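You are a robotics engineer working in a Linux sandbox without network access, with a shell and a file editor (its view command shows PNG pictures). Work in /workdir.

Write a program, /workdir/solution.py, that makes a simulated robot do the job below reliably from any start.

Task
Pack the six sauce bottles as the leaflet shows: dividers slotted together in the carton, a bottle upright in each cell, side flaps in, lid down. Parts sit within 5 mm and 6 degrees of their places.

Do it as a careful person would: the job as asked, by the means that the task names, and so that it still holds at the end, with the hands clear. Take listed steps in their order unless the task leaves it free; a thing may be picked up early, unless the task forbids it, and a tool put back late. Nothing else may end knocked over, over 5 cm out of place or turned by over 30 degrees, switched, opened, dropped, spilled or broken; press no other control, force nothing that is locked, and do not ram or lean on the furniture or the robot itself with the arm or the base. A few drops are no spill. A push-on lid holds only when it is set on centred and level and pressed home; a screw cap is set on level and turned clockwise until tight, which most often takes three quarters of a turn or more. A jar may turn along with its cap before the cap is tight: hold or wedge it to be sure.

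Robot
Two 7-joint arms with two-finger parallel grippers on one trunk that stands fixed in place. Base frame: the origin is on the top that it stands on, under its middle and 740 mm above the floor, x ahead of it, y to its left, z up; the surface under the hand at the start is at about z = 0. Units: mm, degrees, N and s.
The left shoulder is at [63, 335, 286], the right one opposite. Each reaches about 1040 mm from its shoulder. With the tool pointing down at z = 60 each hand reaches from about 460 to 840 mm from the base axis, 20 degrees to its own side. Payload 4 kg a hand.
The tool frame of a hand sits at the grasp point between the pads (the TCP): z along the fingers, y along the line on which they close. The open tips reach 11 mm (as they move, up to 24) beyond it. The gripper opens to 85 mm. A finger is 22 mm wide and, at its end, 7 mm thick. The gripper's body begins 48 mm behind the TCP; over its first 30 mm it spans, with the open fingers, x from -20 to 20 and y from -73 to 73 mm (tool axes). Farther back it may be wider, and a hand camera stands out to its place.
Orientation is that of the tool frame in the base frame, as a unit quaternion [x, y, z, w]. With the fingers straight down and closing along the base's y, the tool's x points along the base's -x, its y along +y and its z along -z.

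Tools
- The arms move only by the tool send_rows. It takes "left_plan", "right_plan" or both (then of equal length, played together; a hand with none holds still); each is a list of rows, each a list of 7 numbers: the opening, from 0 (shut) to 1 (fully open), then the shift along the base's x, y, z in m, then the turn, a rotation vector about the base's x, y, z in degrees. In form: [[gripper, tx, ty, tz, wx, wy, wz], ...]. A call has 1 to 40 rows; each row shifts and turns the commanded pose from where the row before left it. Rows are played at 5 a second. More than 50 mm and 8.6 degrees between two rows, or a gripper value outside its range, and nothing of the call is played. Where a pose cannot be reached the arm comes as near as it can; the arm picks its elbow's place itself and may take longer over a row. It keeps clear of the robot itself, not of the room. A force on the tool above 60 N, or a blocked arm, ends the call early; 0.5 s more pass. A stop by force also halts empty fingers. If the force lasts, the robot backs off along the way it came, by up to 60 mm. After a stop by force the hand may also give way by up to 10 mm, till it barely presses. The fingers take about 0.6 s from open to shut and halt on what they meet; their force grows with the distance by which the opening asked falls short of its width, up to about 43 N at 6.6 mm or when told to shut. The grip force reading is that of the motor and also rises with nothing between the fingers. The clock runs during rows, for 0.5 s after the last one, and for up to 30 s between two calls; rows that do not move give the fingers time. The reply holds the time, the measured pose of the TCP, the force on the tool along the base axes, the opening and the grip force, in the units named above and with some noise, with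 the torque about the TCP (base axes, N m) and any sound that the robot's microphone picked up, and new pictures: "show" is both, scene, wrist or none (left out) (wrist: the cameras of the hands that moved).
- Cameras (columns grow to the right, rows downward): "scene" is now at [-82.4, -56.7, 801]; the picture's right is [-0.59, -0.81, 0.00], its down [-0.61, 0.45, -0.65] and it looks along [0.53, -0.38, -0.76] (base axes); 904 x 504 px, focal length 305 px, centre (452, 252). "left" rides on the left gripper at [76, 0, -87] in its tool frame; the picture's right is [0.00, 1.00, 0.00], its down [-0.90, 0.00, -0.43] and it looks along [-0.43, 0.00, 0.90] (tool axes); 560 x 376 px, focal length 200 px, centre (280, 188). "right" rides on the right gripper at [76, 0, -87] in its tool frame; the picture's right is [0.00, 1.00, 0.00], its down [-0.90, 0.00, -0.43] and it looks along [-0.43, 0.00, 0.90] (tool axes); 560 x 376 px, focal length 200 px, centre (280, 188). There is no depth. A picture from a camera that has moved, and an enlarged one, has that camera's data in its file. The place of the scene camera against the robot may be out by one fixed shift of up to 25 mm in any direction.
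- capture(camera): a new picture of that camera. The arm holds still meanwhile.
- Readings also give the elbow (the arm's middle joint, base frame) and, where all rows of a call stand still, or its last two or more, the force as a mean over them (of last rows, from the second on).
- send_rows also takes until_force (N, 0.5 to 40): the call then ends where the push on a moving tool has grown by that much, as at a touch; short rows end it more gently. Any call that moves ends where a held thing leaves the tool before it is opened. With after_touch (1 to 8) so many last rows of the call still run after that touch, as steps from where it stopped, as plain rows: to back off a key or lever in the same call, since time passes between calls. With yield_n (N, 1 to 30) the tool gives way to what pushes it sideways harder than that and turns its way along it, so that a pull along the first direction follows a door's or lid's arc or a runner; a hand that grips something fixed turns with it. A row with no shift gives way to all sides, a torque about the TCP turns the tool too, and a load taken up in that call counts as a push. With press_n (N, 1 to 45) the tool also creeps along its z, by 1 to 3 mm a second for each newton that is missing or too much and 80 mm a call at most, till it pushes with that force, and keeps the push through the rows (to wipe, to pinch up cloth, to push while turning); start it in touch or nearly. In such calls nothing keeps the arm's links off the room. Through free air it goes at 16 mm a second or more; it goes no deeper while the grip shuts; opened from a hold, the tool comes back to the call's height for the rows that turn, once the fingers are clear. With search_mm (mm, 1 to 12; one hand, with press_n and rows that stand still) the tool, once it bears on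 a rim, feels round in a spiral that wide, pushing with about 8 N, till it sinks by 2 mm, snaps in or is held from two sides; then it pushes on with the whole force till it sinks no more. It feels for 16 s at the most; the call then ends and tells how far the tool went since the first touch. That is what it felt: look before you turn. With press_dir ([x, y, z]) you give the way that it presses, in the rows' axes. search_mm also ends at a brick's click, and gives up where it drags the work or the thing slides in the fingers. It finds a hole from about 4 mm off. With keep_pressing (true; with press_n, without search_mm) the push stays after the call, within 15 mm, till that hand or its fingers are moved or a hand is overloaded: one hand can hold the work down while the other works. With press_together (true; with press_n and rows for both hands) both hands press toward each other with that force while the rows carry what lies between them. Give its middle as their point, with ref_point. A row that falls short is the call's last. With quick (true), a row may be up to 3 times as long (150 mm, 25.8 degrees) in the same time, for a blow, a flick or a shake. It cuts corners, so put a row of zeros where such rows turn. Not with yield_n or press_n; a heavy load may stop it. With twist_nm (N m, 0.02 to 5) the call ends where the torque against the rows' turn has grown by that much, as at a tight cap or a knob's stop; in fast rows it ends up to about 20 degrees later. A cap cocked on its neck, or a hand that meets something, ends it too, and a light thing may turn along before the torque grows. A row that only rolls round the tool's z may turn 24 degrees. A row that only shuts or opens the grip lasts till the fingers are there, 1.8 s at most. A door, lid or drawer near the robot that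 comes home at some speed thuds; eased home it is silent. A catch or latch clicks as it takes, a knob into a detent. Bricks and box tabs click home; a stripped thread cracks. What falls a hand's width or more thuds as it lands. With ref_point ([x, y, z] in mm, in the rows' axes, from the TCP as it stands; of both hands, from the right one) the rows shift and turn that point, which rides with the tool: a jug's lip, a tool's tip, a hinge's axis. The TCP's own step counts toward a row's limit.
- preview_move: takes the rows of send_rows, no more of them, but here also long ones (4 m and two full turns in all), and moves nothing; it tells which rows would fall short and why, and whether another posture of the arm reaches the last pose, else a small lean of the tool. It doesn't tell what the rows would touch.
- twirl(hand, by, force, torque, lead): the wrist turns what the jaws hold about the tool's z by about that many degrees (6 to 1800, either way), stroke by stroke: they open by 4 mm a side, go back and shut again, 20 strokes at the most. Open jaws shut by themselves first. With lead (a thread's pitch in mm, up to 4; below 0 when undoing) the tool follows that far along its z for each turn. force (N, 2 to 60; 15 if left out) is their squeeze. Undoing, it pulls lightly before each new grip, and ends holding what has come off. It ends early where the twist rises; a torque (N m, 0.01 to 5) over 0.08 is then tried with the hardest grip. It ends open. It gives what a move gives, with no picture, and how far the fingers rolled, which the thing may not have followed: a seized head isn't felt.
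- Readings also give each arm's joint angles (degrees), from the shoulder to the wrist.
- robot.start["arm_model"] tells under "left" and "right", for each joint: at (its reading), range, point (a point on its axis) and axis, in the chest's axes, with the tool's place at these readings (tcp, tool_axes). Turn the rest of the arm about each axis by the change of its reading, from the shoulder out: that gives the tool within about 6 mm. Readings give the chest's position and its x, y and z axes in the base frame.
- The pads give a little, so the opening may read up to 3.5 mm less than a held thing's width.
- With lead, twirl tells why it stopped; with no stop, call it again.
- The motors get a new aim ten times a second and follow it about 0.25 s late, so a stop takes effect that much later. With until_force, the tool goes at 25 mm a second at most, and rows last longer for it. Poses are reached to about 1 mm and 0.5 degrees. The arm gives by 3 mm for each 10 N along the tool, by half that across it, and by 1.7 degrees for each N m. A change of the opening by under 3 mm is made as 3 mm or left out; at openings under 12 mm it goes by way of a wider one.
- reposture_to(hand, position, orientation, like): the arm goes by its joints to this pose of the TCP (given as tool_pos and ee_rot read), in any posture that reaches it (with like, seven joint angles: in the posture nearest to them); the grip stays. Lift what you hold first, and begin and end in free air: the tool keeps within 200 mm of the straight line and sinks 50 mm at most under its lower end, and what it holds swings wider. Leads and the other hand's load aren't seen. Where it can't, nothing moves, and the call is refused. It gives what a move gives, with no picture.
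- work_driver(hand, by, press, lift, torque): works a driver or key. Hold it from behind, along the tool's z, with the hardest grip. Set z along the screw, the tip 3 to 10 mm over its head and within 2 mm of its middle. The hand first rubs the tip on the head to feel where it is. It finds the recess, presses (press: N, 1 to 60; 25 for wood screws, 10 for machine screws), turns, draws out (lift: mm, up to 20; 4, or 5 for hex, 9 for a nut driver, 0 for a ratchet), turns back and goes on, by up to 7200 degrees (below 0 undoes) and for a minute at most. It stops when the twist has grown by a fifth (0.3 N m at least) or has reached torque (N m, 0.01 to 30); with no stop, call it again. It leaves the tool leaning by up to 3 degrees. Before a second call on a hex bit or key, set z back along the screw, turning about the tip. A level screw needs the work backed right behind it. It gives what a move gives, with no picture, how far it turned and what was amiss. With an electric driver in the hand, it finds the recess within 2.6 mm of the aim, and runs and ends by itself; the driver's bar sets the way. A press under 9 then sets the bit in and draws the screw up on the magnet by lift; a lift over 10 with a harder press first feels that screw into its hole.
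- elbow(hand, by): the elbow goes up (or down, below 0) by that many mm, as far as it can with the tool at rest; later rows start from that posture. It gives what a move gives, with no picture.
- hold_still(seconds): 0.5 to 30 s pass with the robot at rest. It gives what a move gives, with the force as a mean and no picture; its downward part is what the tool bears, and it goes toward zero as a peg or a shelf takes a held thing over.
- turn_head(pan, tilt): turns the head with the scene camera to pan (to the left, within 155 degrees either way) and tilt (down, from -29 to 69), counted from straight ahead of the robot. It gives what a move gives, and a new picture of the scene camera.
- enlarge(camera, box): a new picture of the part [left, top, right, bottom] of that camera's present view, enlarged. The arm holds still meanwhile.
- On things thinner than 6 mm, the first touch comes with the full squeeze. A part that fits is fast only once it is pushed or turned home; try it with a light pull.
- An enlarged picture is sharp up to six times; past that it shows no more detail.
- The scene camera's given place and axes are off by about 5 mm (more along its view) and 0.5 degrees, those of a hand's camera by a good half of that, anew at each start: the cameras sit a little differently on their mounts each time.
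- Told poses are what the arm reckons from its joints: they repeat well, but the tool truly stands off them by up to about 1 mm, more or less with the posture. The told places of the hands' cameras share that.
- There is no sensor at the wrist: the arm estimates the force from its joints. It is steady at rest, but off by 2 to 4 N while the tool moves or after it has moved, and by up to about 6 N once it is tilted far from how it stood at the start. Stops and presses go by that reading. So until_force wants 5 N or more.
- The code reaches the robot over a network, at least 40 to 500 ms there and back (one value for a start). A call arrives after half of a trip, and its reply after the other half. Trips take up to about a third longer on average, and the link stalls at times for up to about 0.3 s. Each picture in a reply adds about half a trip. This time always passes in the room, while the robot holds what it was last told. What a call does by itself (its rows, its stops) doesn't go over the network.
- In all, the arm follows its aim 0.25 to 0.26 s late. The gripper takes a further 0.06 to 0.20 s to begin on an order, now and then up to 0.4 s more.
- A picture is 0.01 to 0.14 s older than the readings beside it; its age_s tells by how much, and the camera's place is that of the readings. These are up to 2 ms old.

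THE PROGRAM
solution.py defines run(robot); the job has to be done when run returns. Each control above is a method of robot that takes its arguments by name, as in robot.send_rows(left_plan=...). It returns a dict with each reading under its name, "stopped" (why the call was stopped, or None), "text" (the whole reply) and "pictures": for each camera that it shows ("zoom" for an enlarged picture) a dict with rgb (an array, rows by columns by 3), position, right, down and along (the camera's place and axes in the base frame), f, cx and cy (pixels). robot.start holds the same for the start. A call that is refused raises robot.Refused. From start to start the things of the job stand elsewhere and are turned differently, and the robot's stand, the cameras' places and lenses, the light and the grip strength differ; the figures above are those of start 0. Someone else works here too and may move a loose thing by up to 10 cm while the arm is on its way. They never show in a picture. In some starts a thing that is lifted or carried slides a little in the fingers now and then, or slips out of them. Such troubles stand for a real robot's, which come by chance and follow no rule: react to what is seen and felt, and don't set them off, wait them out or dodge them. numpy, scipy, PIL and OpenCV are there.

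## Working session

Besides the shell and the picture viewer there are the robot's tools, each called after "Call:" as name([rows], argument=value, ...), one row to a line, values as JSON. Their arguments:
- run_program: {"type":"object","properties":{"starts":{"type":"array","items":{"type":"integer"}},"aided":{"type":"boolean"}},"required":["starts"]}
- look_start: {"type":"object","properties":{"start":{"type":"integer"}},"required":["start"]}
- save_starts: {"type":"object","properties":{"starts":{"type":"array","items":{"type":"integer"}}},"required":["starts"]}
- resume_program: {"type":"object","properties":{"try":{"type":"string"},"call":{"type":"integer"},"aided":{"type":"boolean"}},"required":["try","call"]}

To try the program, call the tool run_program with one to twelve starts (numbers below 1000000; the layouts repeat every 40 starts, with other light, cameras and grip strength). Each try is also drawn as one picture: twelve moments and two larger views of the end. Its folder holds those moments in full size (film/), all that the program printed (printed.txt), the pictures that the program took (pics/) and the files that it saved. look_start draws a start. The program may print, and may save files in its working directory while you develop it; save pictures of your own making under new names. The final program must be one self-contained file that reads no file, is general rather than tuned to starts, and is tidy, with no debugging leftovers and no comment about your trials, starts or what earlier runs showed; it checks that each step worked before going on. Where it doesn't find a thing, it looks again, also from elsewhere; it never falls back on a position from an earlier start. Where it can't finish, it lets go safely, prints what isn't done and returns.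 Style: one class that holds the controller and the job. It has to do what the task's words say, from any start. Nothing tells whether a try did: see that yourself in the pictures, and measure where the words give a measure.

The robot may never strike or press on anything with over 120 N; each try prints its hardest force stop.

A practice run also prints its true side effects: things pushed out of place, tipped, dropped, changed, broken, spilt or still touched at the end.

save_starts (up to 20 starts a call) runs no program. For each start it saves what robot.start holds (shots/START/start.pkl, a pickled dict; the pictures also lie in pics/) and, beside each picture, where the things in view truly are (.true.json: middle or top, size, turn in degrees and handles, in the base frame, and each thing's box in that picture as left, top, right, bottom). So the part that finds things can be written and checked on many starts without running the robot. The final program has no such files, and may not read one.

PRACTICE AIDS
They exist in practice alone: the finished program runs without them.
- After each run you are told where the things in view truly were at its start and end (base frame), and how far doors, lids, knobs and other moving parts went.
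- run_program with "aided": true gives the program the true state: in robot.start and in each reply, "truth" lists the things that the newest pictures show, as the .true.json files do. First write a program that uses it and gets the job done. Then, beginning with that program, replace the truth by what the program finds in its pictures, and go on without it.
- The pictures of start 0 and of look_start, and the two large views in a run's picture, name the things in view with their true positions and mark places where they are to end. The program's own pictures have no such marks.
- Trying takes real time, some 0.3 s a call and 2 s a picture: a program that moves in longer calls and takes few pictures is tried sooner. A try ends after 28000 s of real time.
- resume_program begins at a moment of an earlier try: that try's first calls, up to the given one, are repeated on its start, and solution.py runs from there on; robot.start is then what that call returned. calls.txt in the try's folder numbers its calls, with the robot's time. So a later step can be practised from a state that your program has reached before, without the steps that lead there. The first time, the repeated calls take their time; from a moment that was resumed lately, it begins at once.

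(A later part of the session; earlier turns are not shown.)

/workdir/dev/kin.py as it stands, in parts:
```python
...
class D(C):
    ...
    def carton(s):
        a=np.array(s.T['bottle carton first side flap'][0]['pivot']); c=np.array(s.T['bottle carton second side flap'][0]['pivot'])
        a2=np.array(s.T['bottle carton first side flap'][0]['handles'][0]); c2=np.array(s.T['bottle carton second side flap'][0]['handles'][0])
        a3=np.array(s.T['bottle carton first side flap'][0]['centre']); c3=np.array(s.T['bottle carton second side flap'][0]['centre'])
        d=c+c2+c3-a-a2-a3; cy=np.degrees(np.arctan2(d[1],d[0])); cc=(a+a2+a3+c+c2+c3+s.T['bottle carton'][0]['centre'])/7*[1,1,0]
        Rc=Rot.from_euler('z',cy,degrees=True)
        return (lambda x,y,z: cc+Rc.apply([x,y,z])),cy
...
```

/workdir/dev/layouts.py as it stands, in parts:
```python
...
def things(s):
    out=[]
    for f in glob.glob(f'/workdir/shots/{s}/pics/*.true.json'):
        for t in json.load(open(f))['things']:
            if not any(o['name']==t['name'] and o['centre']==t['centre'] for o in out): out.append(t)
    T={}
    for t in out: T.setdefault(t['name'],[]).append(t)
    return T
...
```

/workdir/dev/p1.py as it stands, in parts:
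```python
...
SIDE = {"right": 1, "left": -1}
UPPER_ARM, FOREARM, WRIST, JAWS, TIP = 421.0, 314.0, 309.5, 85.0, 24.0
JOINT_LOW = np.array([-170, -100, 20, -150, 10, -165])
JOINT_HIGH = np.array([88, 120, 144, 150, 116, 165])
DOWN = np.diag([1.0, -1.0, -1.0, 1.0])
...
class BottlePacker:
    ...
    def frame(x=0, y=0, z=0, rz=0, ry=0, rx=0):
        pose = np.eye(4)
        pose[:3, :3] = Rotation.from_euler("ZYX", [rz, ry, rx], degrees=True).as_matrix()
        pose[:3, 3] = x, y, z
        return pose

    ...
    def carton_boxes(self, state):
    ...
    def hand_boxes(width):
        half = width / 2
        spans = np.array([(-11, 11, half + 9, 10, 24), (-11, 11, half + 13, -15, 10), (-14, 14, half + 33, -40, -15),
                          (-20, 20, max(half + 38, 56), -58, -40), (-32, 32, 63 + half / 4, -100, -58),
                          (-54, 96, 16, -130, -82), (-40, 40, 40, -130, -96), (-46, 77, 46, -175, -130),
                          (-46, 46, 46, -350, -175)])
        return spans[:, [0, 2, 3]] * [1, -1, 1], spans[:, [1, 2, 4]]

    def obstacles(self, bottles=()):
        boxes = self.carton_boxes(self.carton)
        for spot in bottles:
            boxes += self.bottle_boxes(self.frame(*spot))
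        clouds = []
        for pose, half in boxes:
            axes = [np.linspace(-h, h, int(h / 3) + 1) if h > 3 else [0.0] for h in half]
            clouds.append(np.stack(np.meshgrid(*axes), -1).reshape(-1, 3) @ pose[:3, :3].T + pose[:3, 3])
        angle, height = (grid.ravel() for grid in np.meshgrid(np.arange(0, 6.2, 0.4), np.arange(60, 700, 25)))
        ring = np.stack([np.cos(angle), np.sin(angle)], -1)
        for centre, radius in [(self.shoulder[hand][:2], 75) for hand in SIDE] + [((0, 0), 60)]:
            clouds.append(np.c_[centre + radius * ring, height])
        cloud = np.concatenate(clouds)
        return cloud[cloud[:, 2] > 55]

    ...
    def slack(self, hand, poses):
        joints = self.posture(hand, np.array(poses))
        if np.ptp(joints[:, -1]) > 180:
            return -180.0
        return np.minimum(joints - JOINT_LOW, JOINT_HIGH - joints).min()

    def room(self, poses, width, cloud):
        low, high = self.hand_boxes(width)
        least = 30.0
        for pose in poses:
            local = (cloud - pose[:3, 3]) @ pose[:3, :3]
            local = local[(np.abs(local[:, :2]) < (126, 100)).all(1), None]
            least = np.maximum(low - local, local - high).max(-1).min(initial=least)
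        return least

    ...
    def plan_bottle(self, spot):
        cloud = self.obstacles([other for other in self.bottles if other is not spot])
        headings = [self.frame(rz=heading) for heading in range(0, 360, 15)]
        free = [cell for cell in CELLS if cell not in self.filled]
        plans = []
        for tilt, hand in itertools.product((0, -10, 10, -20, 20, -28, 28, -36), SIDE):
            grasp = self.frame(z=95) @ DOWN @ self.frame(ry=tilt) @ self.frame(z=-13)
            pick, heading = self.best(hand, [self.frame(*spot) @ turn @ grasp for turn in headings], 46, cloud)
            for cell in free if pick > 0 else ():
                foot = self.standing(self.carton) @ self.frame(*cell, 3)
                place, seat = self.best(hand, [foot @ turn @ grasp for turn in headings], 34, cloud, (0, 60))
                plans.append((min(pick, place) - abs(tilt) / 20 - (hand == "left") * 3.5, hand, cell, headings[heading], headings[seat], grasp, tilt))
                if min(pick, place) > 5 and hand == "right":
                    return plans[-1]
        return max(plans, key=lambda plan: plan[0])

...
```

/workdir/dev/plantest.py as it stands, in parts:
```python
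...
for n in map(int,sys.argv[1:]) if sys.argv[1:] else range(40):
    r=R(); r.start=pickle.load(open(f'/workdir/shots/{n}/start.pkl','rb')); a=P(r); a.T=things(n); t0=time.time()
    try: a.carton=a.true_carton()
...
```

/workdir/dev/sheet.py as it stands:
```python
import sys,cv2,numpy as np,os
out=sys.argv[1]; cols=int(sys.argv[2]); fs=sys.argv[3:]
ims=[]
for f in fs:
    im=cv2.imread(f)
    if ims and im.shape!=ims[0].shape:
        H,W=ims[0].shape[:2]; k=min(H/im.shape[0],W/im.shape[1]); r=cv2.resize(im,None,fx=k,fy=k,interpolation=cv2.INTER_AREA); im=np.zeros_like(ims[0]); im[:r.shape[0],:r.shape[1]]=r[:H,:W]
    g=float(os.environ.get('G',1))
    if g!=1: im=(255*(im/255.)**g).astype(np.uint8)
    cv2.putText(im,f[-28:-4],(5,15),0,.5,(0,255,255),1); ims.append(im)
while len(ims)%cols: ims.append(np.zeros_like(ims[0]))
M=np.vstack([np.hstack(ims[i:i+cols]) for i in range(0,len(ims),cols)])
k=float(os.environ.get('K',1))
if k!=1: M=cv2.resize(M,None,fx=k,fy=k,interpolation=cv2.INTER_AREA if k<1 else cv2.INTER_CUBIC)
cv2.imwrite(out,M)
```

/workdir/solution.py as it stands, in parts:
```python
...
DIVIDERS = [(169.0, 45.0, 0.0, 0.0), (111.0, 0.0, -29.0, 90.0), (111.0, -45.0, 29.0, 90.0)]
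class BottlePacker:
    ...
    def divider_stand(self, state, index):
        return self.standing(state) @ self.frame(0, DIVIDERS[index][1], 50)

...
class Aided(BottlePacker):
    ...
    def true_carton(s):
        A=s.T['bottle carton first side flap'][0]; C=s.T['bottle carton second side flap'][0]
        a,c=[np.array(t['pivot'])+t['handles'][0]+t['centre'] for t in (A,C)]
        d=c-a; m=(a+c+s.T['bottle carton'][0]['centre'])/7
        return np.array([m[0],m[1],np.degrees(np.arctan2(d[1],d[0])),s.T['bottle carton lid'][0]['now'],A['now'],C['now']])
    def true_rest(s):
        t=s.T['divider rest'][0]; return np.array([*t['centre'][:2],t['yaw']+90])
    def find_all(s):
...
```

```bash
cd /workdir && sed -n '/^def run/,$p' runs/009_start35/solution.py | tail -n 14; sed -n '/^def run/,$p' runs/008_start35/solution.py | head -n 30; G=0.6 python3 dev/sheet.py dev/o.png 2 runs/009_start35/hand[0-3].png
```

```text
    bots=[np.array([x,y,0.]) for x,y in [(491,-556),(398,-176),(222,-52),(530,-67),(200,-198),(305,-217)]]
    cells=[(-58,29,-45),(58,29,-135),(0,29,-90),(-58,-29,0),(58,-29,-180),(0,-29,-90)]
    for i,(c,(x,y,a)) in enumerate(zip(bots,cells)):
        az=np.degrees(np.arctan2(c[1]+330,c[0]-60)); t=-15 if i in(0,1,4) else 0
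        if i==5: az=-17+90
        b.jump(h,c+Z(320),down(az,t)); b.go(h,c+Z(170),g=0.5); b.st('bot',names=())
        b.go(h,c+Z(112),step=15); b.go(h,g=0,hold=1); b.go(h,c+Z(360)); b.st('up')
        W,cy=b.carton()
        if i in(2,5): a=90+(60 if i==2 else 0)
        if i==2: a=-60
        R=down(cy+a,t)
        b.go(h,W(x,y,360),down(-13,t)); b.go(h,R=R); b.go(h,W(x,y,240)); b.st('bover'); W,cy=b.carton(); b.go(h,W(x,y,235))
        b.go(h,W(x,y,112),step=5,until_force=8); b.go(h,g=0.4); b.go(h,W(x,y,200),step=20); b.st('bin',names=('bottle carton','sauce bottle'))
        b.go(h,W(x,y,330))
def run(robot):
    b=D(robot); h='right'
    bots=[np.array(t['centre'])*[1,1,0] for t in b.T['sauce bottle']]
    b.go('left',[400,250,350])
    Z=lambda z:np.array([0,0,z])
    divs=[b.T['long divider'][0]]+b.T['short divider']
    N=('bottle carton','long divider','short divider')
    for i,d in enumerate(divs):
        c=np.array(d['centre'])*[1,1,0]; R=down(d['yaw']+180)
        if i==0: b.jump(h,c+Z(300),R)
        else: b.go(h,c+Z(300),R)
        b.go(h,c+Z(150),g=0.3); b.st('pre',names=N)
        b.go(h,c+Z(94),step=15); b.go(h,g=0,hold=2); b.st('grip',names=N); b.snap(h,f'gz{i}',[200,40,360,220])
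        b.go(h,c+Z(130),step=8); b.go(h,c+Z(340)); b.st('up',names=N)
        W,cy=b.carton()
        x=[0,-29,29][i]; R=down(cy) if i==0 else down(cy+270-8)
        if i: 
            b.go(h,W(x,0,340),down(cy+200))
        b.go(h,W(x,0,340),R); b.go(h,W(x,0,215));b.st('over',names=N); b.snap(h,f'oz{i}',[200,40,360,220])
        b.go(h,W(x,0,185),step=5,until_force=8)
        if i: b.go(h,R=down(cy+270))
        b.st('in',names=N)
        b.go(h,W(x,0,87),step=5,until_force=8); b.st('down',names=N)
        b.go(h,g=0.2,hold=1); b.go(h,b.cmd[h][0]+Z(100),step=25); b.st('rel',names=N)
        b.go(h,W(x,0,300))
    cells=[(-58,29),(58,29),(0,29),(-58,-29),(58,-29),(0,-29)]
    for c,(x,y) in zip(bots,cells):
        az=np.degrees(np.arctan2(c[1]+330,c[0]-60)); t=-12 if np.hypot(c[1]+330,c[0]-60)<230 else 0
        b.go(h,c+Z(300),down(az,t),g=0.6); b.go(h,c+Z(170)); b.st('bot',names=())
        b.go(h,c+Z(112),step=15); b.go(h,g=0,hold=1); b.go(h,c+Z(350)); 
```

View /workdir/dev/o.png

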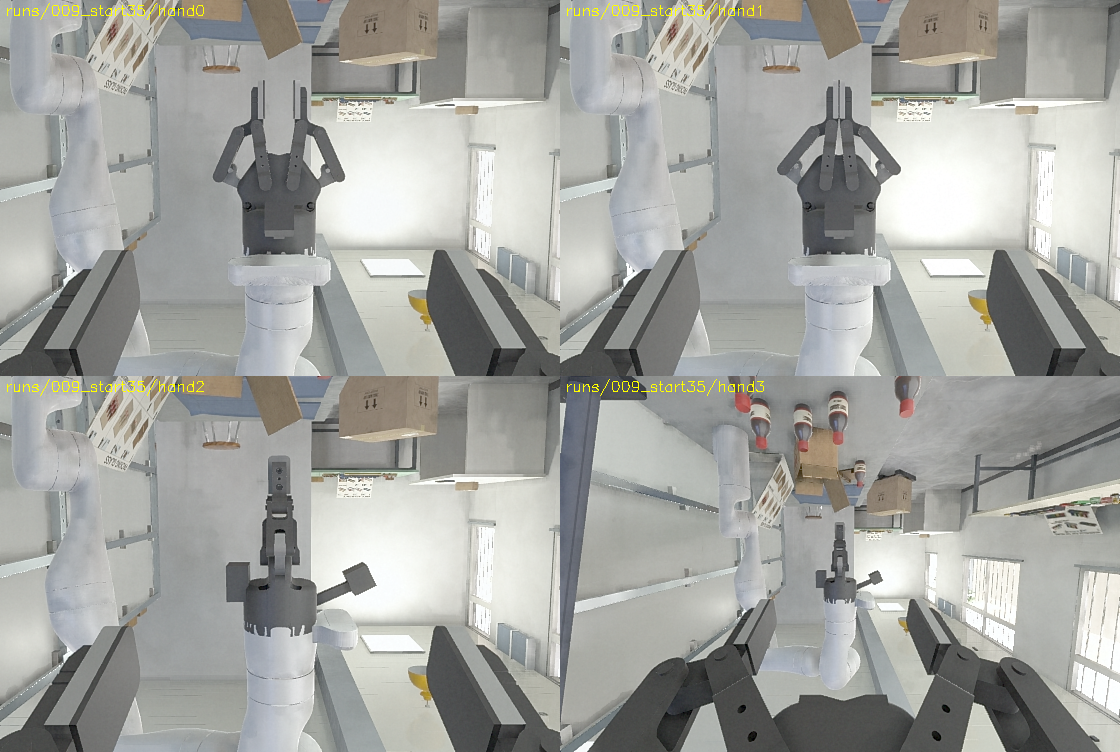

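```bash
cd /workdir && grep -n "jump\|^go" runs/009_start35/printed.txt | head -n 8 | cut -c1-200; sed -n '/^def run/,$p' runs/009_start35/solution.py | head -n 14
```

```text
2:jump [ 400 -100  330] [34. 14.  0. 86. -0. 80. 56.] -> [399.6, -100.0, 330.4] [32.2, 13.8, -2.5, 86.2, 0.7, 79.9, 55.5] 104.4 None
3:jump [400 230 400] [-29.  18.   0. 107. -56. 101. -47.] -> [399.6, 230.3, 399.8] [-30.1, 18.1, -0.6, 106.9, -56.2, 100.2, -46.5] 115.3 None
4:go r [ 400. -100.  330.] err [-0.3 -0.3  0.2] [-0.  -0.2  0.1] F [0.5, -1.8, -0.5] w 28.1 0.0 t 116.7  
5:go r [ 400. -100.  330.] err [-0.3 -0.2  0.2] [-0.  -0.2  0.1] F [0.4, -1.7, -0.4] w 0.0 20.3 t 118.3  
6:go r [ 400. -100.  330.] err [-0.2  0.1 -0.4] [0.1 0.2 0.1] F [-0.9, -0.3, -0.1] w 0.0 20.5 t 121.4  
7:jump [400 330 400] [-0.  3.  0. 86. -0. 91.  0.] -> [400.7, 329.8, 400.2] [-5.3, 3.8, -5.5, 85.5, 0.3, 90.8, -0.4] 125.3 None
10:jump [ 491. -556.  320.] [-28.  37.   0.  54.   0. 104.   0.] -> [490.4, -556.3, 320.0] [-27.2, 36.6, 1.5, 54.1, -0.8, 104.1, 0.7] 129.4 None
11:go r [ 491. -556.  170.] err [-0.3  0.5 -0.1] [0.  0.1 0. ] F [-1.0, -0.6, 0.8] w 42.4 0.1 t 130.8  
def run(robot):
    b=D(robot); h='right'
    print(robot.start.keys())
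    Z=lambda z:np.array([0,0,z])
    b.jump(h,[400,-100,330],down(90))
    b.jump('left',[400,230,400],down(90,-70))
    box=[205,110,355,280]
    b.go(h,g=0.33,hold=2); b.snap('left','hand0',box)
    b.go(h,g=0,hold=2); b.snap('left','hand1',box)
    b.go(h,R=down(0)); b.snap('left','hand2',box);b.snap('left','hand3')
    b.jump('left',[400,330,400],down(0))
    b.st('a','scene');b.st('a')
    bots=[np.array([x,y,0.]) for x,y in [(491,-556),(398,-176),(222,-52),(530,-67),(200,-198),(305,-217)]]
    cells=[(-58,29,-45),(58,29,-135),(0,29,-90),(-58,-29,0),(58,-29,-180),(0,-29,-90)]
```

```bash
cd /workdir && python3 - <<'EOF'
import pickle,cv2,numpy as np
ims=[]
for n in ('hand0','hand2'):
    p=pickle.load(open(f'runs/009_start35/{n}.pkl','rb'))['pictures']['zoom']
    k=5; u,v=np.meshgrid(np.arange(-75,105,1/k),np.arange(-135,35,1/k))
    X=np.stack([399.8+u,-100+0*u,330-v],-1)-p['position']
    z=X@p['along']; x=p['cx']+p['f']*(X@p['right'])/z-.5; y=p['cy']+p['f']*(X@p['down'])/z-.5
    im=cv2.remap(p['rgb'],x.astype('f4'),y.astype('f4'),cv2.INTER_CUBIC); im=(255*(im/255)**.6).astype('u1')[:,:,::-1].copy()
    for a in range(-70,101,10): cv2.line(im,((a+75)*k,0),((a+75)*k,2000),(0,0,255),1); cv2.putText(im,str(a),((a+75)*k+2,12),0,.4,(0,0,200))
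    for a in range(-130,31,10): cv2.line(im,(0,(a+135)*k),(2000,(a+135)*k),(0,0,255),1); cv2.putText(im,str(a),(2,(a+135)*k-2),0,.4,(0,0,200))
    ims.append(im)
cv2.imwrite('dev/o.png',np.hstack(ims))
EOF
```

```text
(no output)
```

View /workdir/dev/o.png

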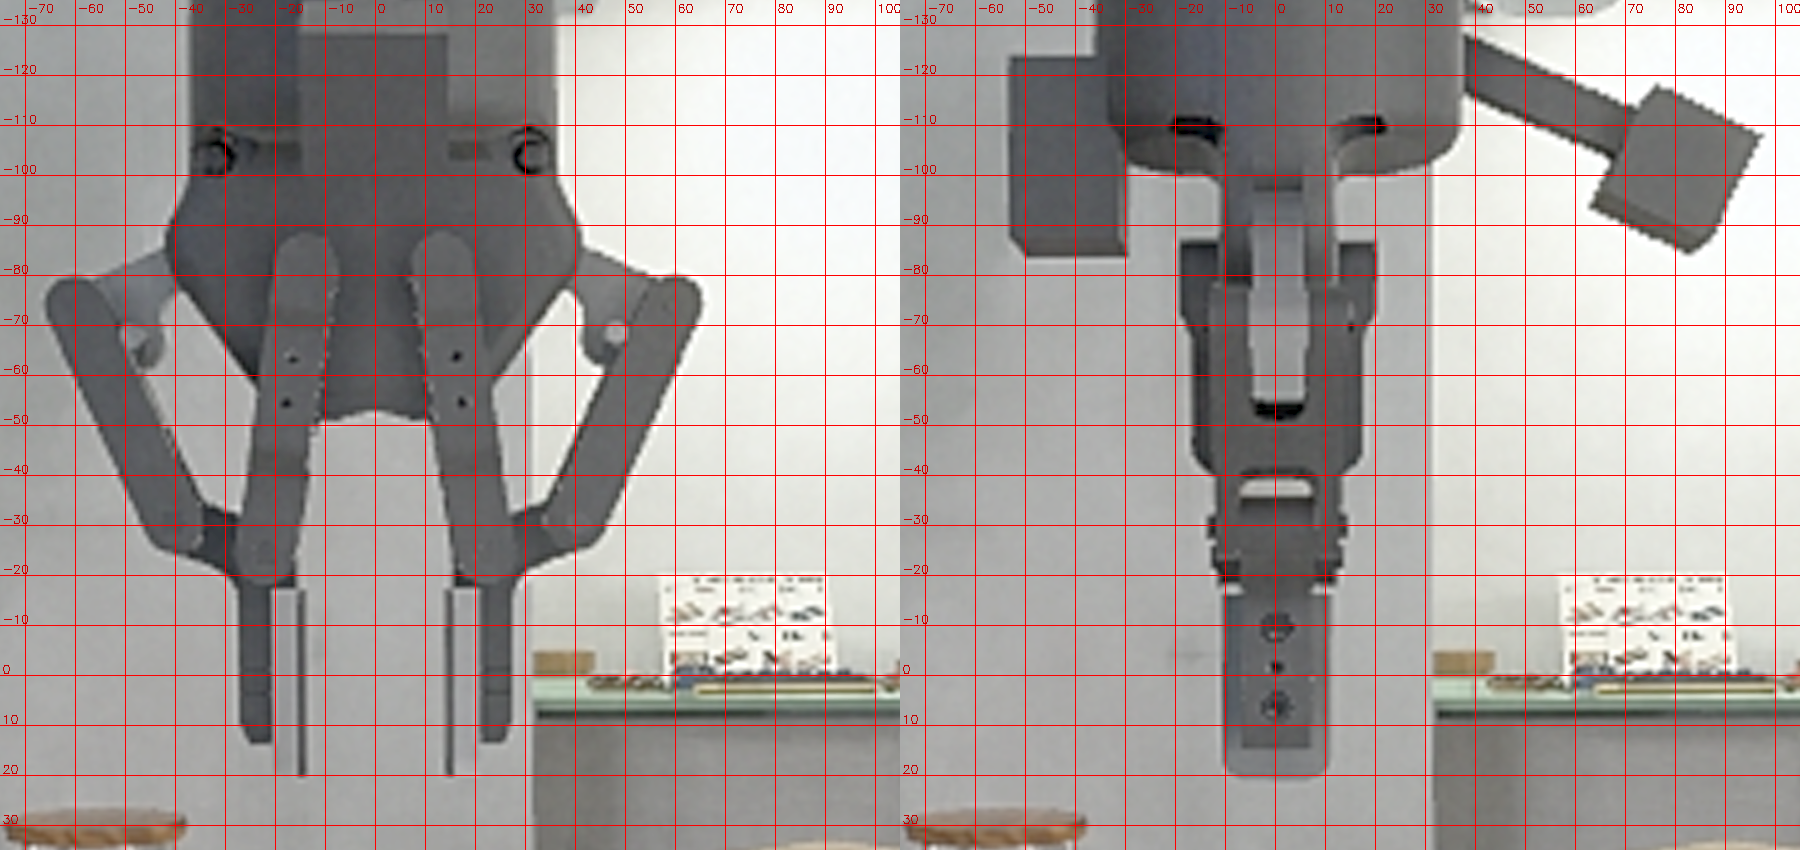

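```bash
cd /workdir && G=0.7 python3 dev/sheet.py dev/o.png 2 shots/26/pics/000_scene.png shots/9/pics/000_scene.png && G=0.7 python3 dev/sheet.py dev/o2.png 3 shots/26/pics/000_left.png shots/26/pics/000_right.png shots/9/pics/000_left.png shots/18/pics/000_left.png shots/19/pics/000_left.png shots/3/pics/000_left.png
```

```text
(no output)
```

View /workdir/dev/o.png

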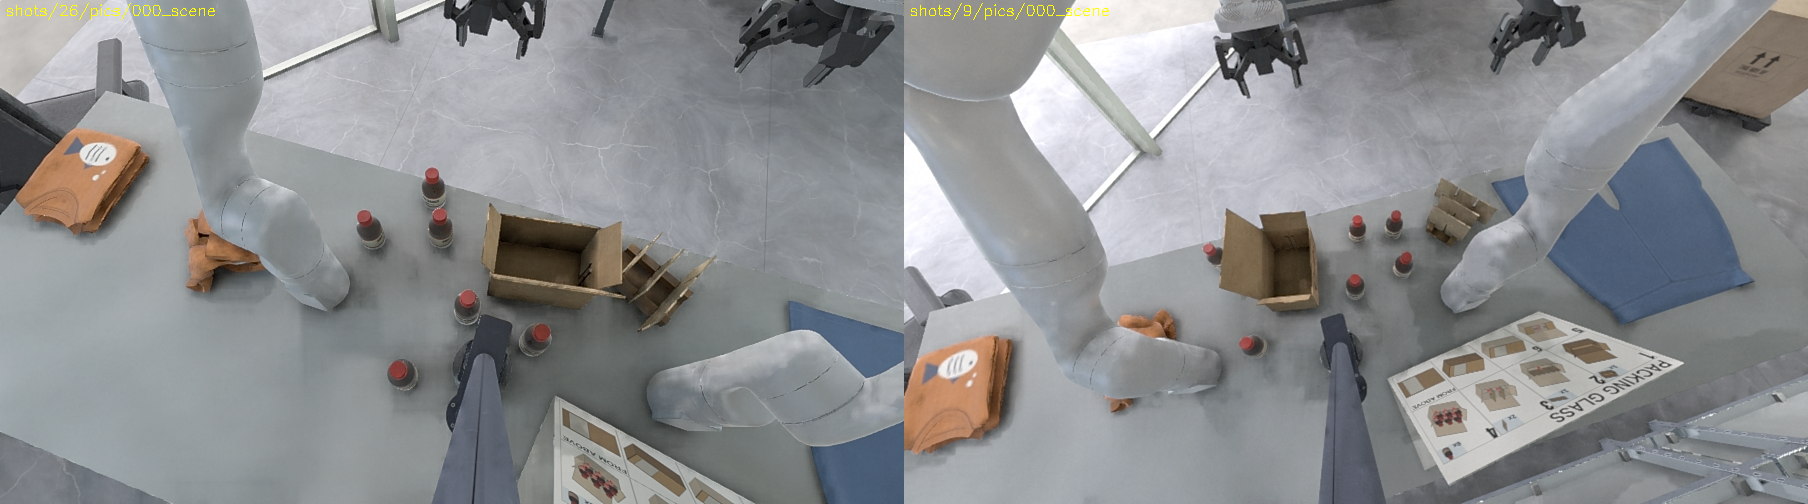

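View /workdir/dev/o2.png

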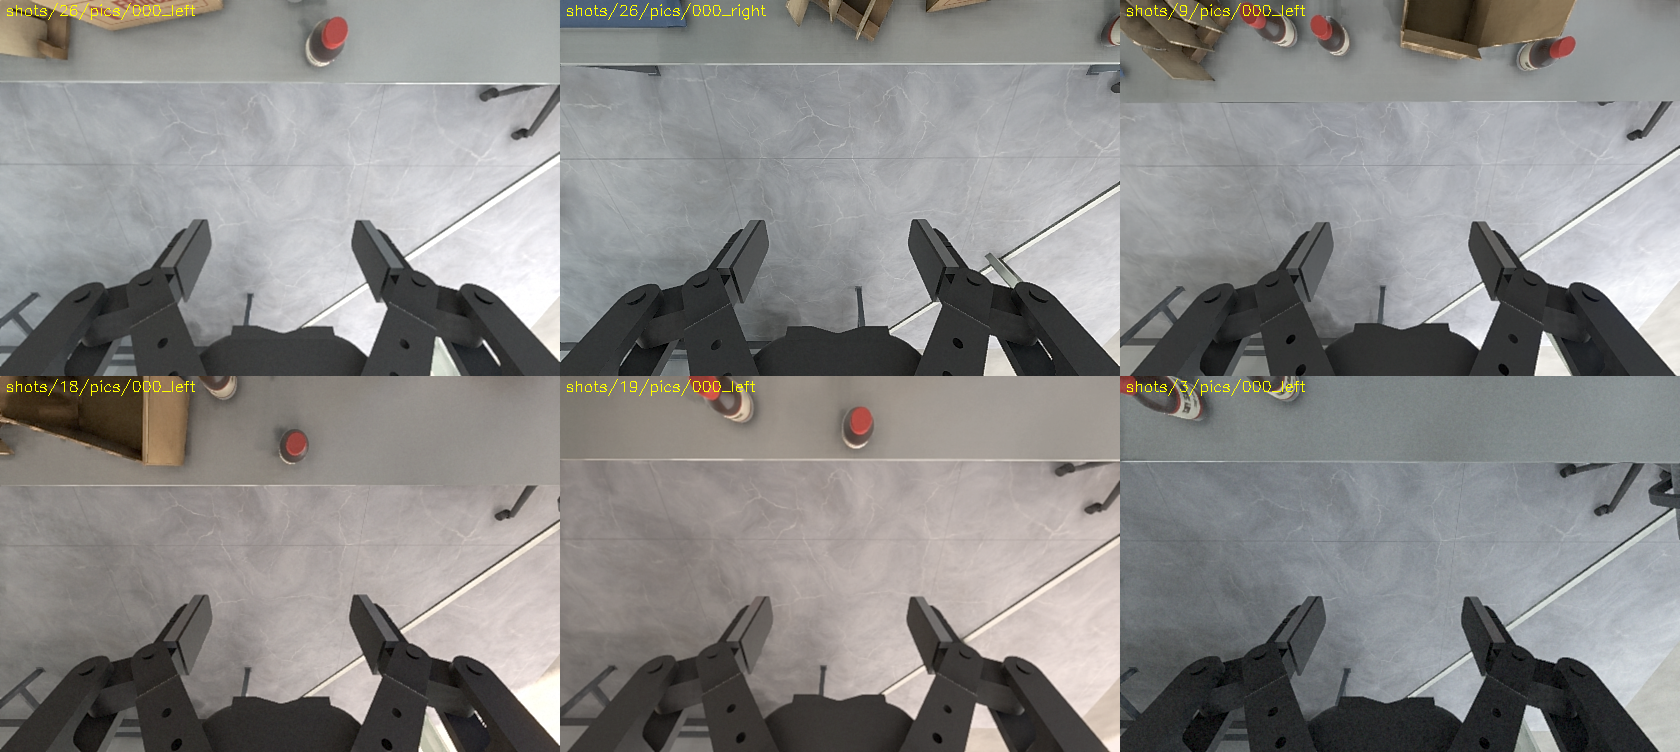

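```bash
cd /workdir && python3 - <<'EOF'
import pickle,cv2,numpy as np
ims=[]
for n,y0 in (('009_start35/hand3',0),('006_start35/hand3',0),('009_start35/hand3',-330)):
    p=list(pickle.load(open(f'runs/{n}.pkl','rb'))['pictures'].values())[0]
    k=1.5; u,v=np.meshgrid(np.arange(-200,200,1/k),np.arange(550,-50,-1/k))
    X=np.stack([u,y0+0*u,v],-1)-p['position']
    z=X@p['along']; x=p['cx']+p['f']*(X@p['right'])/z-.5; y=p['cy']+p['f']*(X@p['down'])/z-.5
    im=cv2.remap(p['rgb'],x.astype('f4'),y.astype('f4'),cv2.INTER_CUBIC); im=(255*(im/255)**.6).astype('u1')[:,:,::-1].copy()
    for a in range(-200,201,50): cv2.line(im,(int((a+200)*k),0),(int((a+200)*k),2000),(0,0,255),1); cv2.putText(im,str(a),(int((a+200)*k)+2,12),0,.4,(0,0,200))
    for a in range(0,551,50): cv2.line(im,(0,int((550-a)*k)),(2000,int((550-a)*k)),(0,0,255),1); cv2.putText(im,str(a),(2,int((550-a)*k)-2),0,.4,(0,0,200))
    ims.append(im)
cv2.imwrite('dev/o.png',np.hstack(ims))
EOF
```

```text
(no output)
```

View /workdir/dev/o.png

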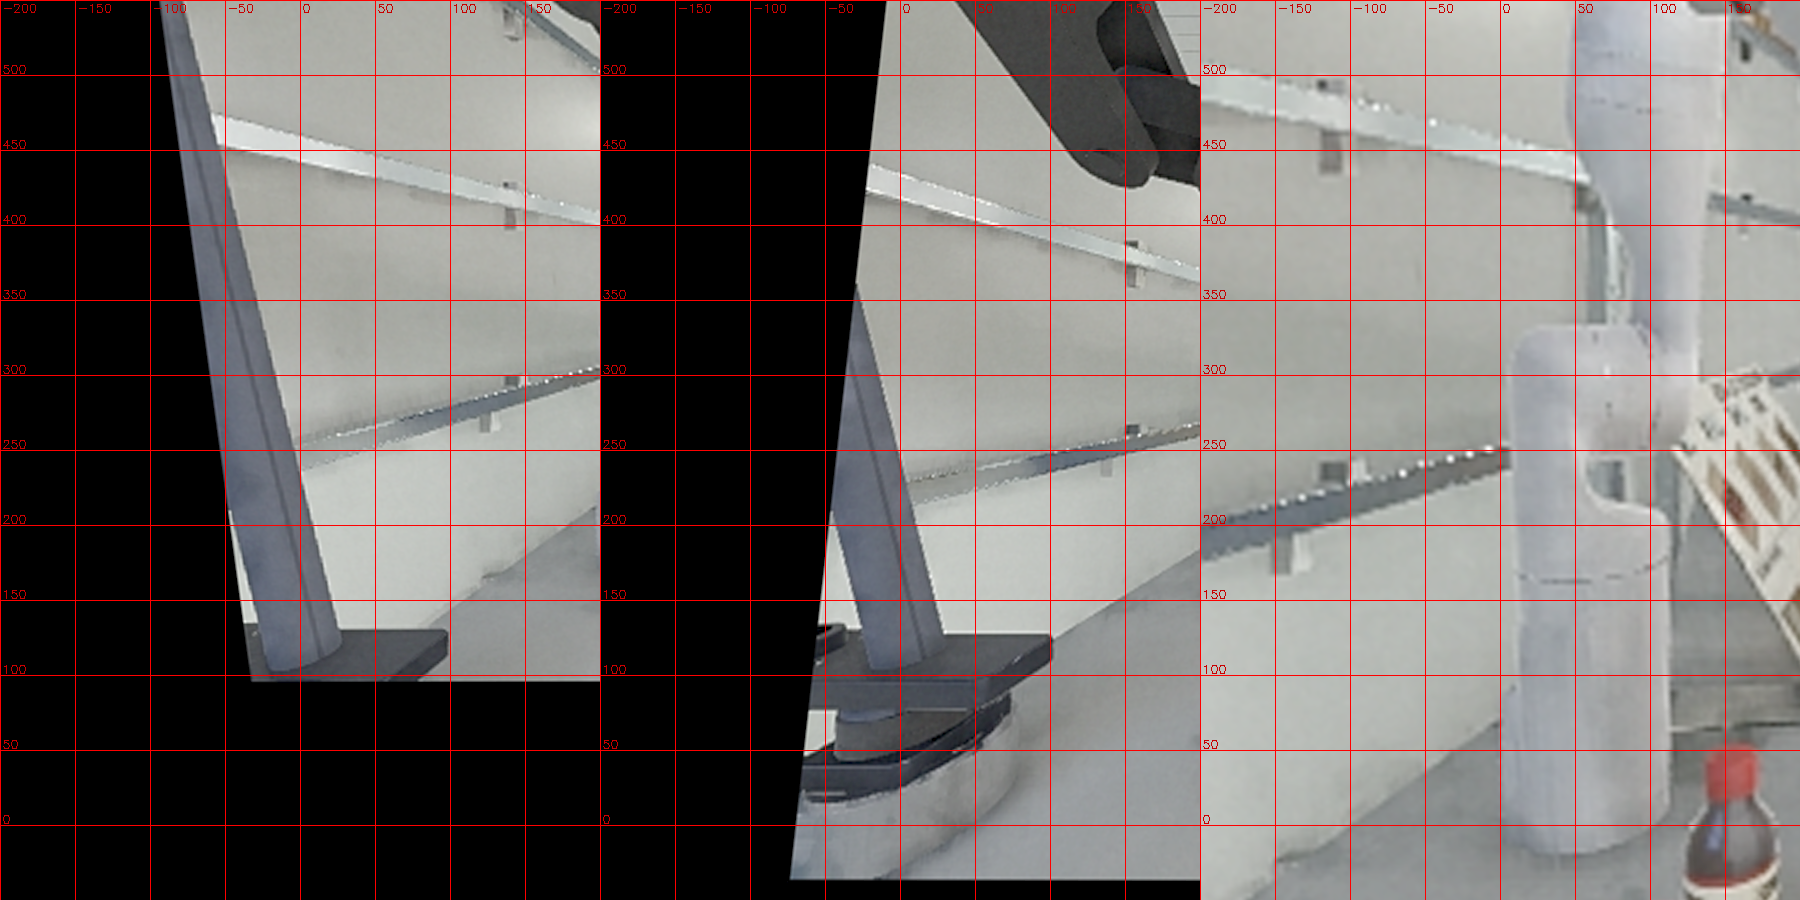

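```bash
cd /workdir && python3 - <<'EOF'
s=open('dev/p1.py').read()
a=s.index("        spans = np.array([(-11, 11, half + 9"); b=s.index("        return spans[:, [0, 2, 3]]")
s=s[:a]+"""        spans = np.array([(-11, 11, half + 7, -14, 24), (-7.5, 7.5, half + 13, -17, 17), (-14, 14, half + 16, -38, -15),
                          (-11, 11, half + 35, -34, -20), (-11, 11, 45 + 0.75 * half, -50, -34),
                          (-13, 13, 62 + half / 4, -96, -50), (-20, 20, half + 18, -85, -38), (-54, 97, 15, -130, -80),
                          (-38, 38, 38, -130, -96), (-42, 77, 46, -175, -130), (-42, 42, 42, -350, -175)])
"""+s[b:]
s=s.replace("JOINT_LOW = np.array([-170, -100, 20, -150, 10, -165])","JOINT_LOW = np.array([-170, -100, 20, -150, 10, -200])").replace("JOINT_HIGH = np.array([88, 120, 144, 150, 116, 165])","JOINT_HIGH = np.array([95, 120, 144, 150, 116, 200])")
s=s.replace("""        boxes = self.carton_boxes(self.carton)
        for spot""","""        boxes = self.carton_boxes(self.carton)
        boxes += [(self.frame(z=105), (85, 32, 15)), (self.frame(z=115, ry=-14) @ self.frame(z=250), (32, 32, 250))]
        for spot""")
s=s.replace("""            axes = [np.linspace(-h, h, int(h / 3) + 1) if h > 3 else [0.0] for h in half]""","""            axes = [np.linspace(-h, h, int(h / max(3, min(half) / 4)) + 1) if h > 3 else [0.0] for h in half]""")
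s=s.replace("""        for centre, radius in [(self.shoulder[hand][:2], 75) for hand in SIDE] + [((0, 0), 60)]:
            clouds.append(np.c_[centre + radius * ring, height])""","""        clouds += [np.c_[shoulder[:2] + 72 * ring, height] for shoulder in self.shoulder.values()]""")
s=s.replace("""        if np.ptp(joints[:, -1]) > 180:
            return -180.0
""","""        joints[:, -1] = np.unwrap(joints[:, -1], period=360)
""")
s=s.replace("""            least = np.maximum(low - local, local - high).max(-1).min(initial=least)""","""            gaps = np.maximum(low - local, local - high).max(-1)
            gaps[:, :2] += 5
            least = gaps.min(initial=least)""")
s=s.replace("grasp = self.frame(z=95) @ DOWN @ self.frame(ry=tilt) @ self.frame(z=-13)","grasp = self.frame(z=96) @ DOWN @ self.frame(ry=tilt) @ self.frame(z=-14)")
open('dev/p1.py','w').write(s)
EOF
cat dev/p1.py dev/aid1.py > solution.py; python3 dev/plantest.py | sed 's/Lerr \[[^]]*\]//; s/   */ /g'
```

```text
0 [ 350. -521. 84.] D 3 0 0; D 6 0 20; D 3 -16 20; B 7r c2 t-28; B 6r c3 t0; B 6r c4 t0; B 8r c5 t0; B 2r c1 t-28; B 2r c0 t-28; flap 8.6 [0, 180]; flap 8.3 [0, 180]; lid 8.4 (180, 0, 0, 0); 3s
1 [ 331. -538. 69.] B 6r c3 t0; B 6r c4 t0; B 8r c5 t0; B 8r c2 t-10; B 2r c1 t-28; flap 8.6 [0, 180]; flap 8.4 [0, 0]; lid 8.2 (180, 0, 0, 0); 2s
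2 [ 309. -532. 79.] D 3 0 0; D 6 0 20; D 3 -16 20; B 7r c2 t-28; B 5r c3 t-10; B 6r c4 t0; B 8r c5 t0; B 2r c1 t-28; B 2r c0 t-28; flap 8.7 [0, 180]; flap 8.2 [0, 180]; lid 8.3 (180, 0, 0, 0); 3s
3 [ 232. -500. 93.] D 3 0 0; D 6 0 20; D 6 0 20; B 1r c0 t-36; B 7r c2 t-28; B 5r c3 t-10; B 6r c4 t0; B 8r c5 t0; B 2r c1 t-28; flap 8.4 [0, 180]; flap 6.9 [8, 180]; lid 8.2 (180, 0, 0, 0); 1s
4 [ 315. -416. 99.] D 3 0 0; D 6 0 20; D 6 0 20; B 7r c2 t-20; B 6r c3 t0; B 6r c4 t0; B 8r c5 t0; B 2r c1 t-28; B 2r c0 t-28; flap 8.4 [0, 180]; flap 7.9 [0, 0]; lid 8.1 (180, 0, 0, 0); 3s
5 [ 456. -476. 179.] D 4 0 0; D 6 0 20; D 6 0 20; B 6r c3 t0; B 6r c4 t0; B 8r c5 t0; B 7r c2 t-10; B 2r c1 t-28; B 2r c0 t-28; flap 8.8 [0, 180]; flap 8.5 [0, 180]; lid 8.8 (180, 0, 0, 0); 3s
6 [ 388. -383. -100.] D 3 0 0; D 5 0 20; D 5 0 20; B 7r c2 t-20; B 6r c3 t0; B 6r c4 t0; B 8r c5 t0; B 2r c0 t-28; B 2r c1 t-28; flap 8.4 [0, 180]; flap 8.4 [0, 0]; lid 7.9 (180, 0, 0, 0); 3s
7 [ 470. -491. 28.] D 3 0 0; D 6 0 20; D 6 0 20; B 8r c2 t-10; B 6r c3 t0; B 6r c4 t0; B 8r c5 t0; B 2r c0 t-28; B 2r c1 t-28; flap 8.6 [0, 0]; flap 8.7 [0, 0]; lid 8.8 (0, 0, 0, 0); 2s
8 [ 341. -450. 21.] D 3 0 0; D 6 0 20; D 6 0 20; B 7r c2 t-28; B 6r c3 t0; B 6r c4 t0; B 8r c5 t0; B 2r c0 t-28; B 2r c1 t-28; flap 8.0 [0, 0]; flap 8.7 [0, 0]; lid 8.4 (0, 0, 0, 0); 2s
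9 [225. 70. -11.] D 3 0 0; D 6 8 -20; D 2 -16 20; B 6r c3 t0; B 7r c2 t-20; B 6r c4 t0; B 8r c5 t0; B 2r c0 t-28; B 2r c1 t-28; flap 7.9 [0, 180]; flap 8.6 [0, 0]; lid 8.2 (0, 0, 0, 0); 3s
10 [ 258. -418. -99.] D 2 -8 0; D 4 8 20; D -2 0 -20; B 5r c3 t-20; B 6r c5 t-10; B 5r c4 t-20; B 4r c2 t0; B -0r c1 t10; B -4r c0 t0; flap 6.9 [8, 180]; flap 8.0 [0, 0]; lid 5.1 (0, 15, 0, 45); 3s
11 [ 310. -325. 84.] D 3 0 0; D 6 0 20; D 6 0 20; B 7r c2 t-20; B 6r c3 t0; B 6r c4 t0; B 8r c5 t0; B 2r c0 t-28; B 2r c1 t-28; flap 8.0 [0, 180]; flap 8.1 [0, 0]; lid 7.8 (0, 0, 0, 0); 3s
12 [ 255. -555. 89.] D 3 0 0; D 6 0 20; D 6 0 20; B 7r c2 t-28; B 5r c3 t-10; B 6r c4 t-10; B 8r c5 t0; B 2r c1 t-28; B 2r c0 t-28; flap 8.7 [0, 180]; flap 7.9 [0, 180]; lid 8.4 (180, 0, 0, 0); 2s
13 [ 389. -528. 85.] D 3 0 0; D 6 0 20; D 6 -8 20; B 7r c2 t-28; B 6r c3 t0; B 6r c4 t0; B 8r c5 t0; B 2r c1 t-28; B 2r c0 t-28; flap 8.6 [0, 180]; flap 8.5 [0, 180]; lid 8.5 (180, 0, 0, 0); 2s
14 [ 424. -394. 155.] D 4 0 0; D 6 0 20; D 5 -8 20; B 7r c2 t-20; B 6r c3 t0; B 6r c4 t0; B 8r c5 t0; B 2r c1 t-28; B 2r c0 t-28; flap 8.8 [0, 180]; flap 8.2 [0, 180]; lid 9.0 (180, 0, 0, 0); 2s
15 [ 446. -320. 55.] D 3 0 0; D 6 0 20; D 6 0 20; B 7r c2 t-20; B 6r c3 t-10; B 6r c4 t0; B 8r c5 t0; B 2r c0 t-28; B 2r c1 t-28; flap 8.5 [0, 0]; flap 8.7 [0, 0]; lid 8.7 (0, 0, 0, 0); 3s
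16 [ 447. -572. -110.] D 3 0 0; D 5 0 20; D -9 0 20; B 7r c2 t-28; B 6r c3 t0; B 6r c4 t0; B 8r c5 t0; B 2r c0 t-28; B 2r c1 t-28; flap 8.5 [0, 180]; flap 8.6 [0, 0]; lid 8.2 (0, 0, 0, 0); 2s
17 [ 246. -376. -85.] D 1 16 0; D 2 16 20; D 2 16 20; B 6r c5 t20; B 5r c3 t-28; B 4r c4 t28; B 4r c2 t0; B -4r c1 t0; B -4r c0 t0; flap 6.8 [8, 180]; flap 7.9 [0, 0]; lid 5.0 (0, 15, 0, 45); 5s
18 [ 282. -130. 73.] D 2 -8 0; D 6 -8 20; D 3 -24 -20; B 7r c2 t-10; B 6r c3 t0; B 6r c4 t0; B 8r c5 t0; B 2r c0 t-28; B 2r c1 t-28; flap 7.9 [0, 0]; flap 8.8 [0, 0]; lid 8.6 (0, 0, 0, 0); 3s
19 [ 205. -195. -72.] D 1 16 0; D 2 16 20; D -4 24 20; B 6r c5 t-10; B 5r c4 t-20; B 4r c3 t28; B 4r c2 t0; B -2l c1 t28; B -2l c0 t-20; flap 8.0 [0, 180]; flap 6.7 [8, 0]; lid 5.4 (180, -15, 20, 0); 7s
20 [ 243. -345. -88.] D 0 24 0; D 2 16 20; D 2 16 20; B 6r c5 t20; B 5r c3 t-28; B 4r c4 t28; B 4l c2 t-10; B -2l c1 t20; B -3l c0 t-10; flap 6.9 [8, 180]; flap 7.0 [8, 0]; lid 3.6 (0, 30, 0, 45); 6s
21 [ 309. -604. -63.] B 7r c2 t-20; B 5r c3 t-20; B 6r c4 t0; B 8r c5 t0; B 2r c0 t-28; B 2r c1 t-28; flap 8.2 [0, 0]; flap 8.8 [0, 0]; lid 8.7 (0, 0, 0, 0); 2s
22 [ 424. -504. -149.] D 3 0 0; D 5 0 20; D -4 -16 20; B 6r c3 t0; B 6r c4 t0; B 8r c5 t0; B 7r c2 t-10; B 2r c1 t-28; B 1r c0 t20; flap 8.7 [0, 180]; flap 8.5 [0, 180]; lid 8.5 (180, 0, 0, 0); 2s
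23 [ 350. -510. -104.] D 3 0 0; D 5 0 20; D 5 0 20; B 7r c2 t-20; B 6r c3 t-10; B 6r c4 t-10; B 8r c5 t0; B 2r c1 t-28; B 2r c0 t-28; flap 8.2 [0, 180]; flap 8.6 [0, 0]; lid 8.0 (0, 0, 0, 0); 3s
24 [ 333. -511. 40.] D 3 0 0; D 6 0 20; D 6 0 20; B 7r c2 t-20; B 6r c3 t0; B 6r c4 t0; B 8r c5 t0; B 2r c0 t-28; B 2r c1 t-28; flap 8.3 [0, 180]; flap 8.6 [0, 0]; lid 8.2 (0, 0, 0, 0); 2s
25 [ 267. -539. -163.] D 3 0 0; D 5 0 20; D -11 0 20; B 7r c2 t-28; B 5r c3 t-20; B 6r c4 t0; B 8r c5 t0; B 2r c1 t-28; B 0r c0 t10; flap 8.5 [0, 180]; flap 7.9 [0, 180]; lid 7.9 (180, 0, 0, 0); 3s
26 [209. -50. 99.] D 1 16 0; D 6 -8 20; D 6 0 20; B 6r c3 t0; B 7r c2 t-20; B 6r c4 t0; B -4l c0 t-10; B 6r c5 t-20; B 2r c1 t-28; flap 8.0 [0, 0]; flap 8.6 [0, 0]; lid 8.4 (0, 0, 0, 0); 3s
27 [ 277. -536. 94.] D 3 0 0; D 6 0 20; D 6 0 20; B 7r c2 t-28; B 6r c3 t0; B 6r c4 t0; B 8r c5 t0; B 2r c1 t-28; B 2r c0 t-28; flap 8.7 [0, 180]; flap 7.9 [0, 180]; lid 8.4 (180, 0, 0, 0); 2s
28 [ 438. -611. 106.] D 3 0 0; D 6 0 20; D 6 0 20; B 7r c2 t-20; B 6r c3 t0; B 6r c4 t0; B 8r c5 t0; B 2r c1 t-28; B 2r c0 t-28; flap 8.7 [0, 180]; flap 8.6 [0, 180]; lid 8.9 (180, 0, 0, 0); 3s
29 [ 275. -603. -93.] D 3 0 0; D 5 0 20; D 3 -16 20; B 6r c3 t0; B 6r c4 t0; B 8r c5 t0; B 7r c2 t-10; B 2r c0 t-28; B 0r c1 t10; flap 8.1 [0, 0]; flap 8.7 [0, 0]; lid 8.4 (0, 0, 0, 0); 2s
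30 [ 361. -477. -89.] D 3 0 0; D 5 0 20; D 5 0 20; B 7r c2 t-20; B 6r c3 t0; B 6r c4 t-10; B 8r c5 t0; B 2r c1 t-28; B 2r c0 t-28; flap 8.1 [0, 0]; flap 8.7 [0, 0]; lid 8.1 (0, 0, 0, 0); 2s
31 [ 301. -514. -180.] D 3 0 0; D 0 -8 20; D -13 -8 20; B 6r c2 t-20; B 6r c3 t0; B 6r c4 t0; B 8r c5 t0; B 2r c1 t-28; B 0r c0 t10; flap 8.7 [0, 180]; flap 7.9 [0, 180]; lid 8.2 (180, 0, 0, 0); 2s
32 [ 257. -541. 116.] D 4 0 0; D 6 0 20; D 6 0 20; B 7r c2 t-28; B 6r c3 t0; B 6r c4 t0; B 8r c5 t0; B 2r c1 t-28; B 2r c0 t-28; flap 8.8 [0, 180]; flap 7.1 [8, 180]; lid 8.6 (180, 0, 0, 0); 2s
33 [ 338. -430. 117.] D 3 0 0; D 6 0 20; D 6 0 20; B 6r c3 t0; B 6r c4 t0; B 8r c5 t0; B 8r c2 t-10; B 2r c1 t-28; B 2r c0 t-28; flap 8.7 [0, 180]; flap 7.9 [0, 180]; lid 8.4 (180, 0, 0, 0); 2s
34 [ 479. -286. -141.] D 3 0 0; D 6 0 20; D 5 8 -20; B 6r c3 t0; B 6r c4 t0; B 8r c5 t0; B 7r c2 t-10; B 2r c1 t-28; B 1r c0 t-36; flap 8.8 [0, 180]; flap 8.5 [0, 180]; lid 8.8 (180, 0, 0, 0); 3s
35 [ 311. -386. -107.] D 3 0 0; D 5 0 20; D 5 0 20; B 7r c2 t-10; B 6r c3 t0; B 6r c4 t0; B 8r c5 t0; B 0r c0 t10; B 0r c1 t10; flap 8.1 [0, 180]; flap 8.0 [0, 0]; lid 6.3 (180, -15, 0, 0); 2s
36 [ 252. -474. 86.] D 3 0 0; D 6 0 20; D 6 0 20; B 7r c2 t-28; B 6r c3 t0; B 6r c4 t0; B 8r c5 t0; B 2r c1 t-28; B 2r c0 t-28; flap 8.3 [0, 180]; flap 7.7 [0, 0]; lid 8.0 (180, 0, 0, 0); 2s
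37 [ 348. -581. -178.] B 7r c2 t-20; B 6r c3 t0; B 6r c4 t0; B 8r c5 t0; B 2r c1 t-28; B 1r c0 t20; flap 8.7 [0, 180]; flap 8.3 [0, 180]; lid 8.5 (180, 0, 0, 0); 2s
38 [ 277. -315. -94.] D 2 -8 0; D 4 0 -20; D -0 0 -20; B 5r c3 t-28; B 6r c5 t-10; B 5r c4 t-20; B 4r c2 t0; B -1l c1 t28; B -1l c0 t-28; flap 7.9 [0, 180]; flap 7.7 [0, 0]; lid 5.0 (180, -15, 0, -45); 5s
39 [ 449. -488. 3.] D 4 0 0; D 6 0 20; D 6 0 20; B 7r c2 t-28; B 5r c3 t0; B 5r c4 t-10; B 4r c5 t-20; B 2r c0 t-28; B 2r c1 t-28; flap 8.5 [0, 0]; flap 8.8 [0, 0]; lid 8.9 (0, 0, 0, 0); 3s
```

```bash
cd /workdir && cat > dev/plot.py <<'EOF'
import sys,pickle,time,numpy as np,cv2
sys.path[:0]=['/workdir','/workdir/dev']
from solution import *
from layouts import things
class R: Refused=Exception
ims=[]
for n in map(int,sys.argv[1:]):
    r=R(); r.start=pickle.load(open(f'/workdir/shots/{n}/start.pkl','rb')); a=Aided(r); a.T=things(n)
    try: a.carton=a.true_carton()
    except KeyError: c=a.T['bottle carton'][0]; a.carton=np.array([*c['centre'][:2],c['yaw'],112,118,118])
    im=np.full((440,440,3),255,'u1'); c=a.carton[:2]; k=.7
    P=lambda p:tuple(np.round([220-(p[1]-c[1])*k,220-(p[0]-c[0])*k]).astype(int).tolist())
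    bx=a.carton_boxes(a.carton)
    if 'divider rest' in a.T: a.rest=a.true_rest(); bx+=[(a.divider_stand(a.rest,i),(DIVIDERS[i][0]/2,1.5,42)) for i in range(3)]
    for j,(T,h) in enumerate(bx):
        pts=np.array([P(T@[*(np.array(s)*h),1]) for s in itertools.product((-1,1),repeat=3)])
        cv2.polylines(im,[cv2.convexHull(pts)],True,(0,0,0) if j<4 else (255,0,0) if j==4 else (0,150,0) if j<7 else (0,0,255))
    for t in a.T['sauce bottle']: cv2.circle(im,P(t['centre']),int(23.5*k),(0,0,200))
    for s in a.shoulder.values(): cv2.circle(im,P(s),int(46*k),(100,100,100),-1)
    cv2.rectangle(im,P((80,25)),P((-80,-25)),(100,100,100),-1)
    cv2.putText(im,str(n),(5,20),0,.7,(0,0,0)); cv2.rectangle(im,(0,0),(439,439),(0,0,0)); ims.append(im)
while len(ims)%4: ims.append(ims[0]*0)
cv2.imwrite('/workdir/dev/o.png',np.vstack([np.hstack(ims[i:i+4]) for i in range(0,len(ims),4)]))
EOF
python3 dev/plot.py 16 22 25 31 19 26 10 38 0 9 18 20
```

```text
(no output)
```

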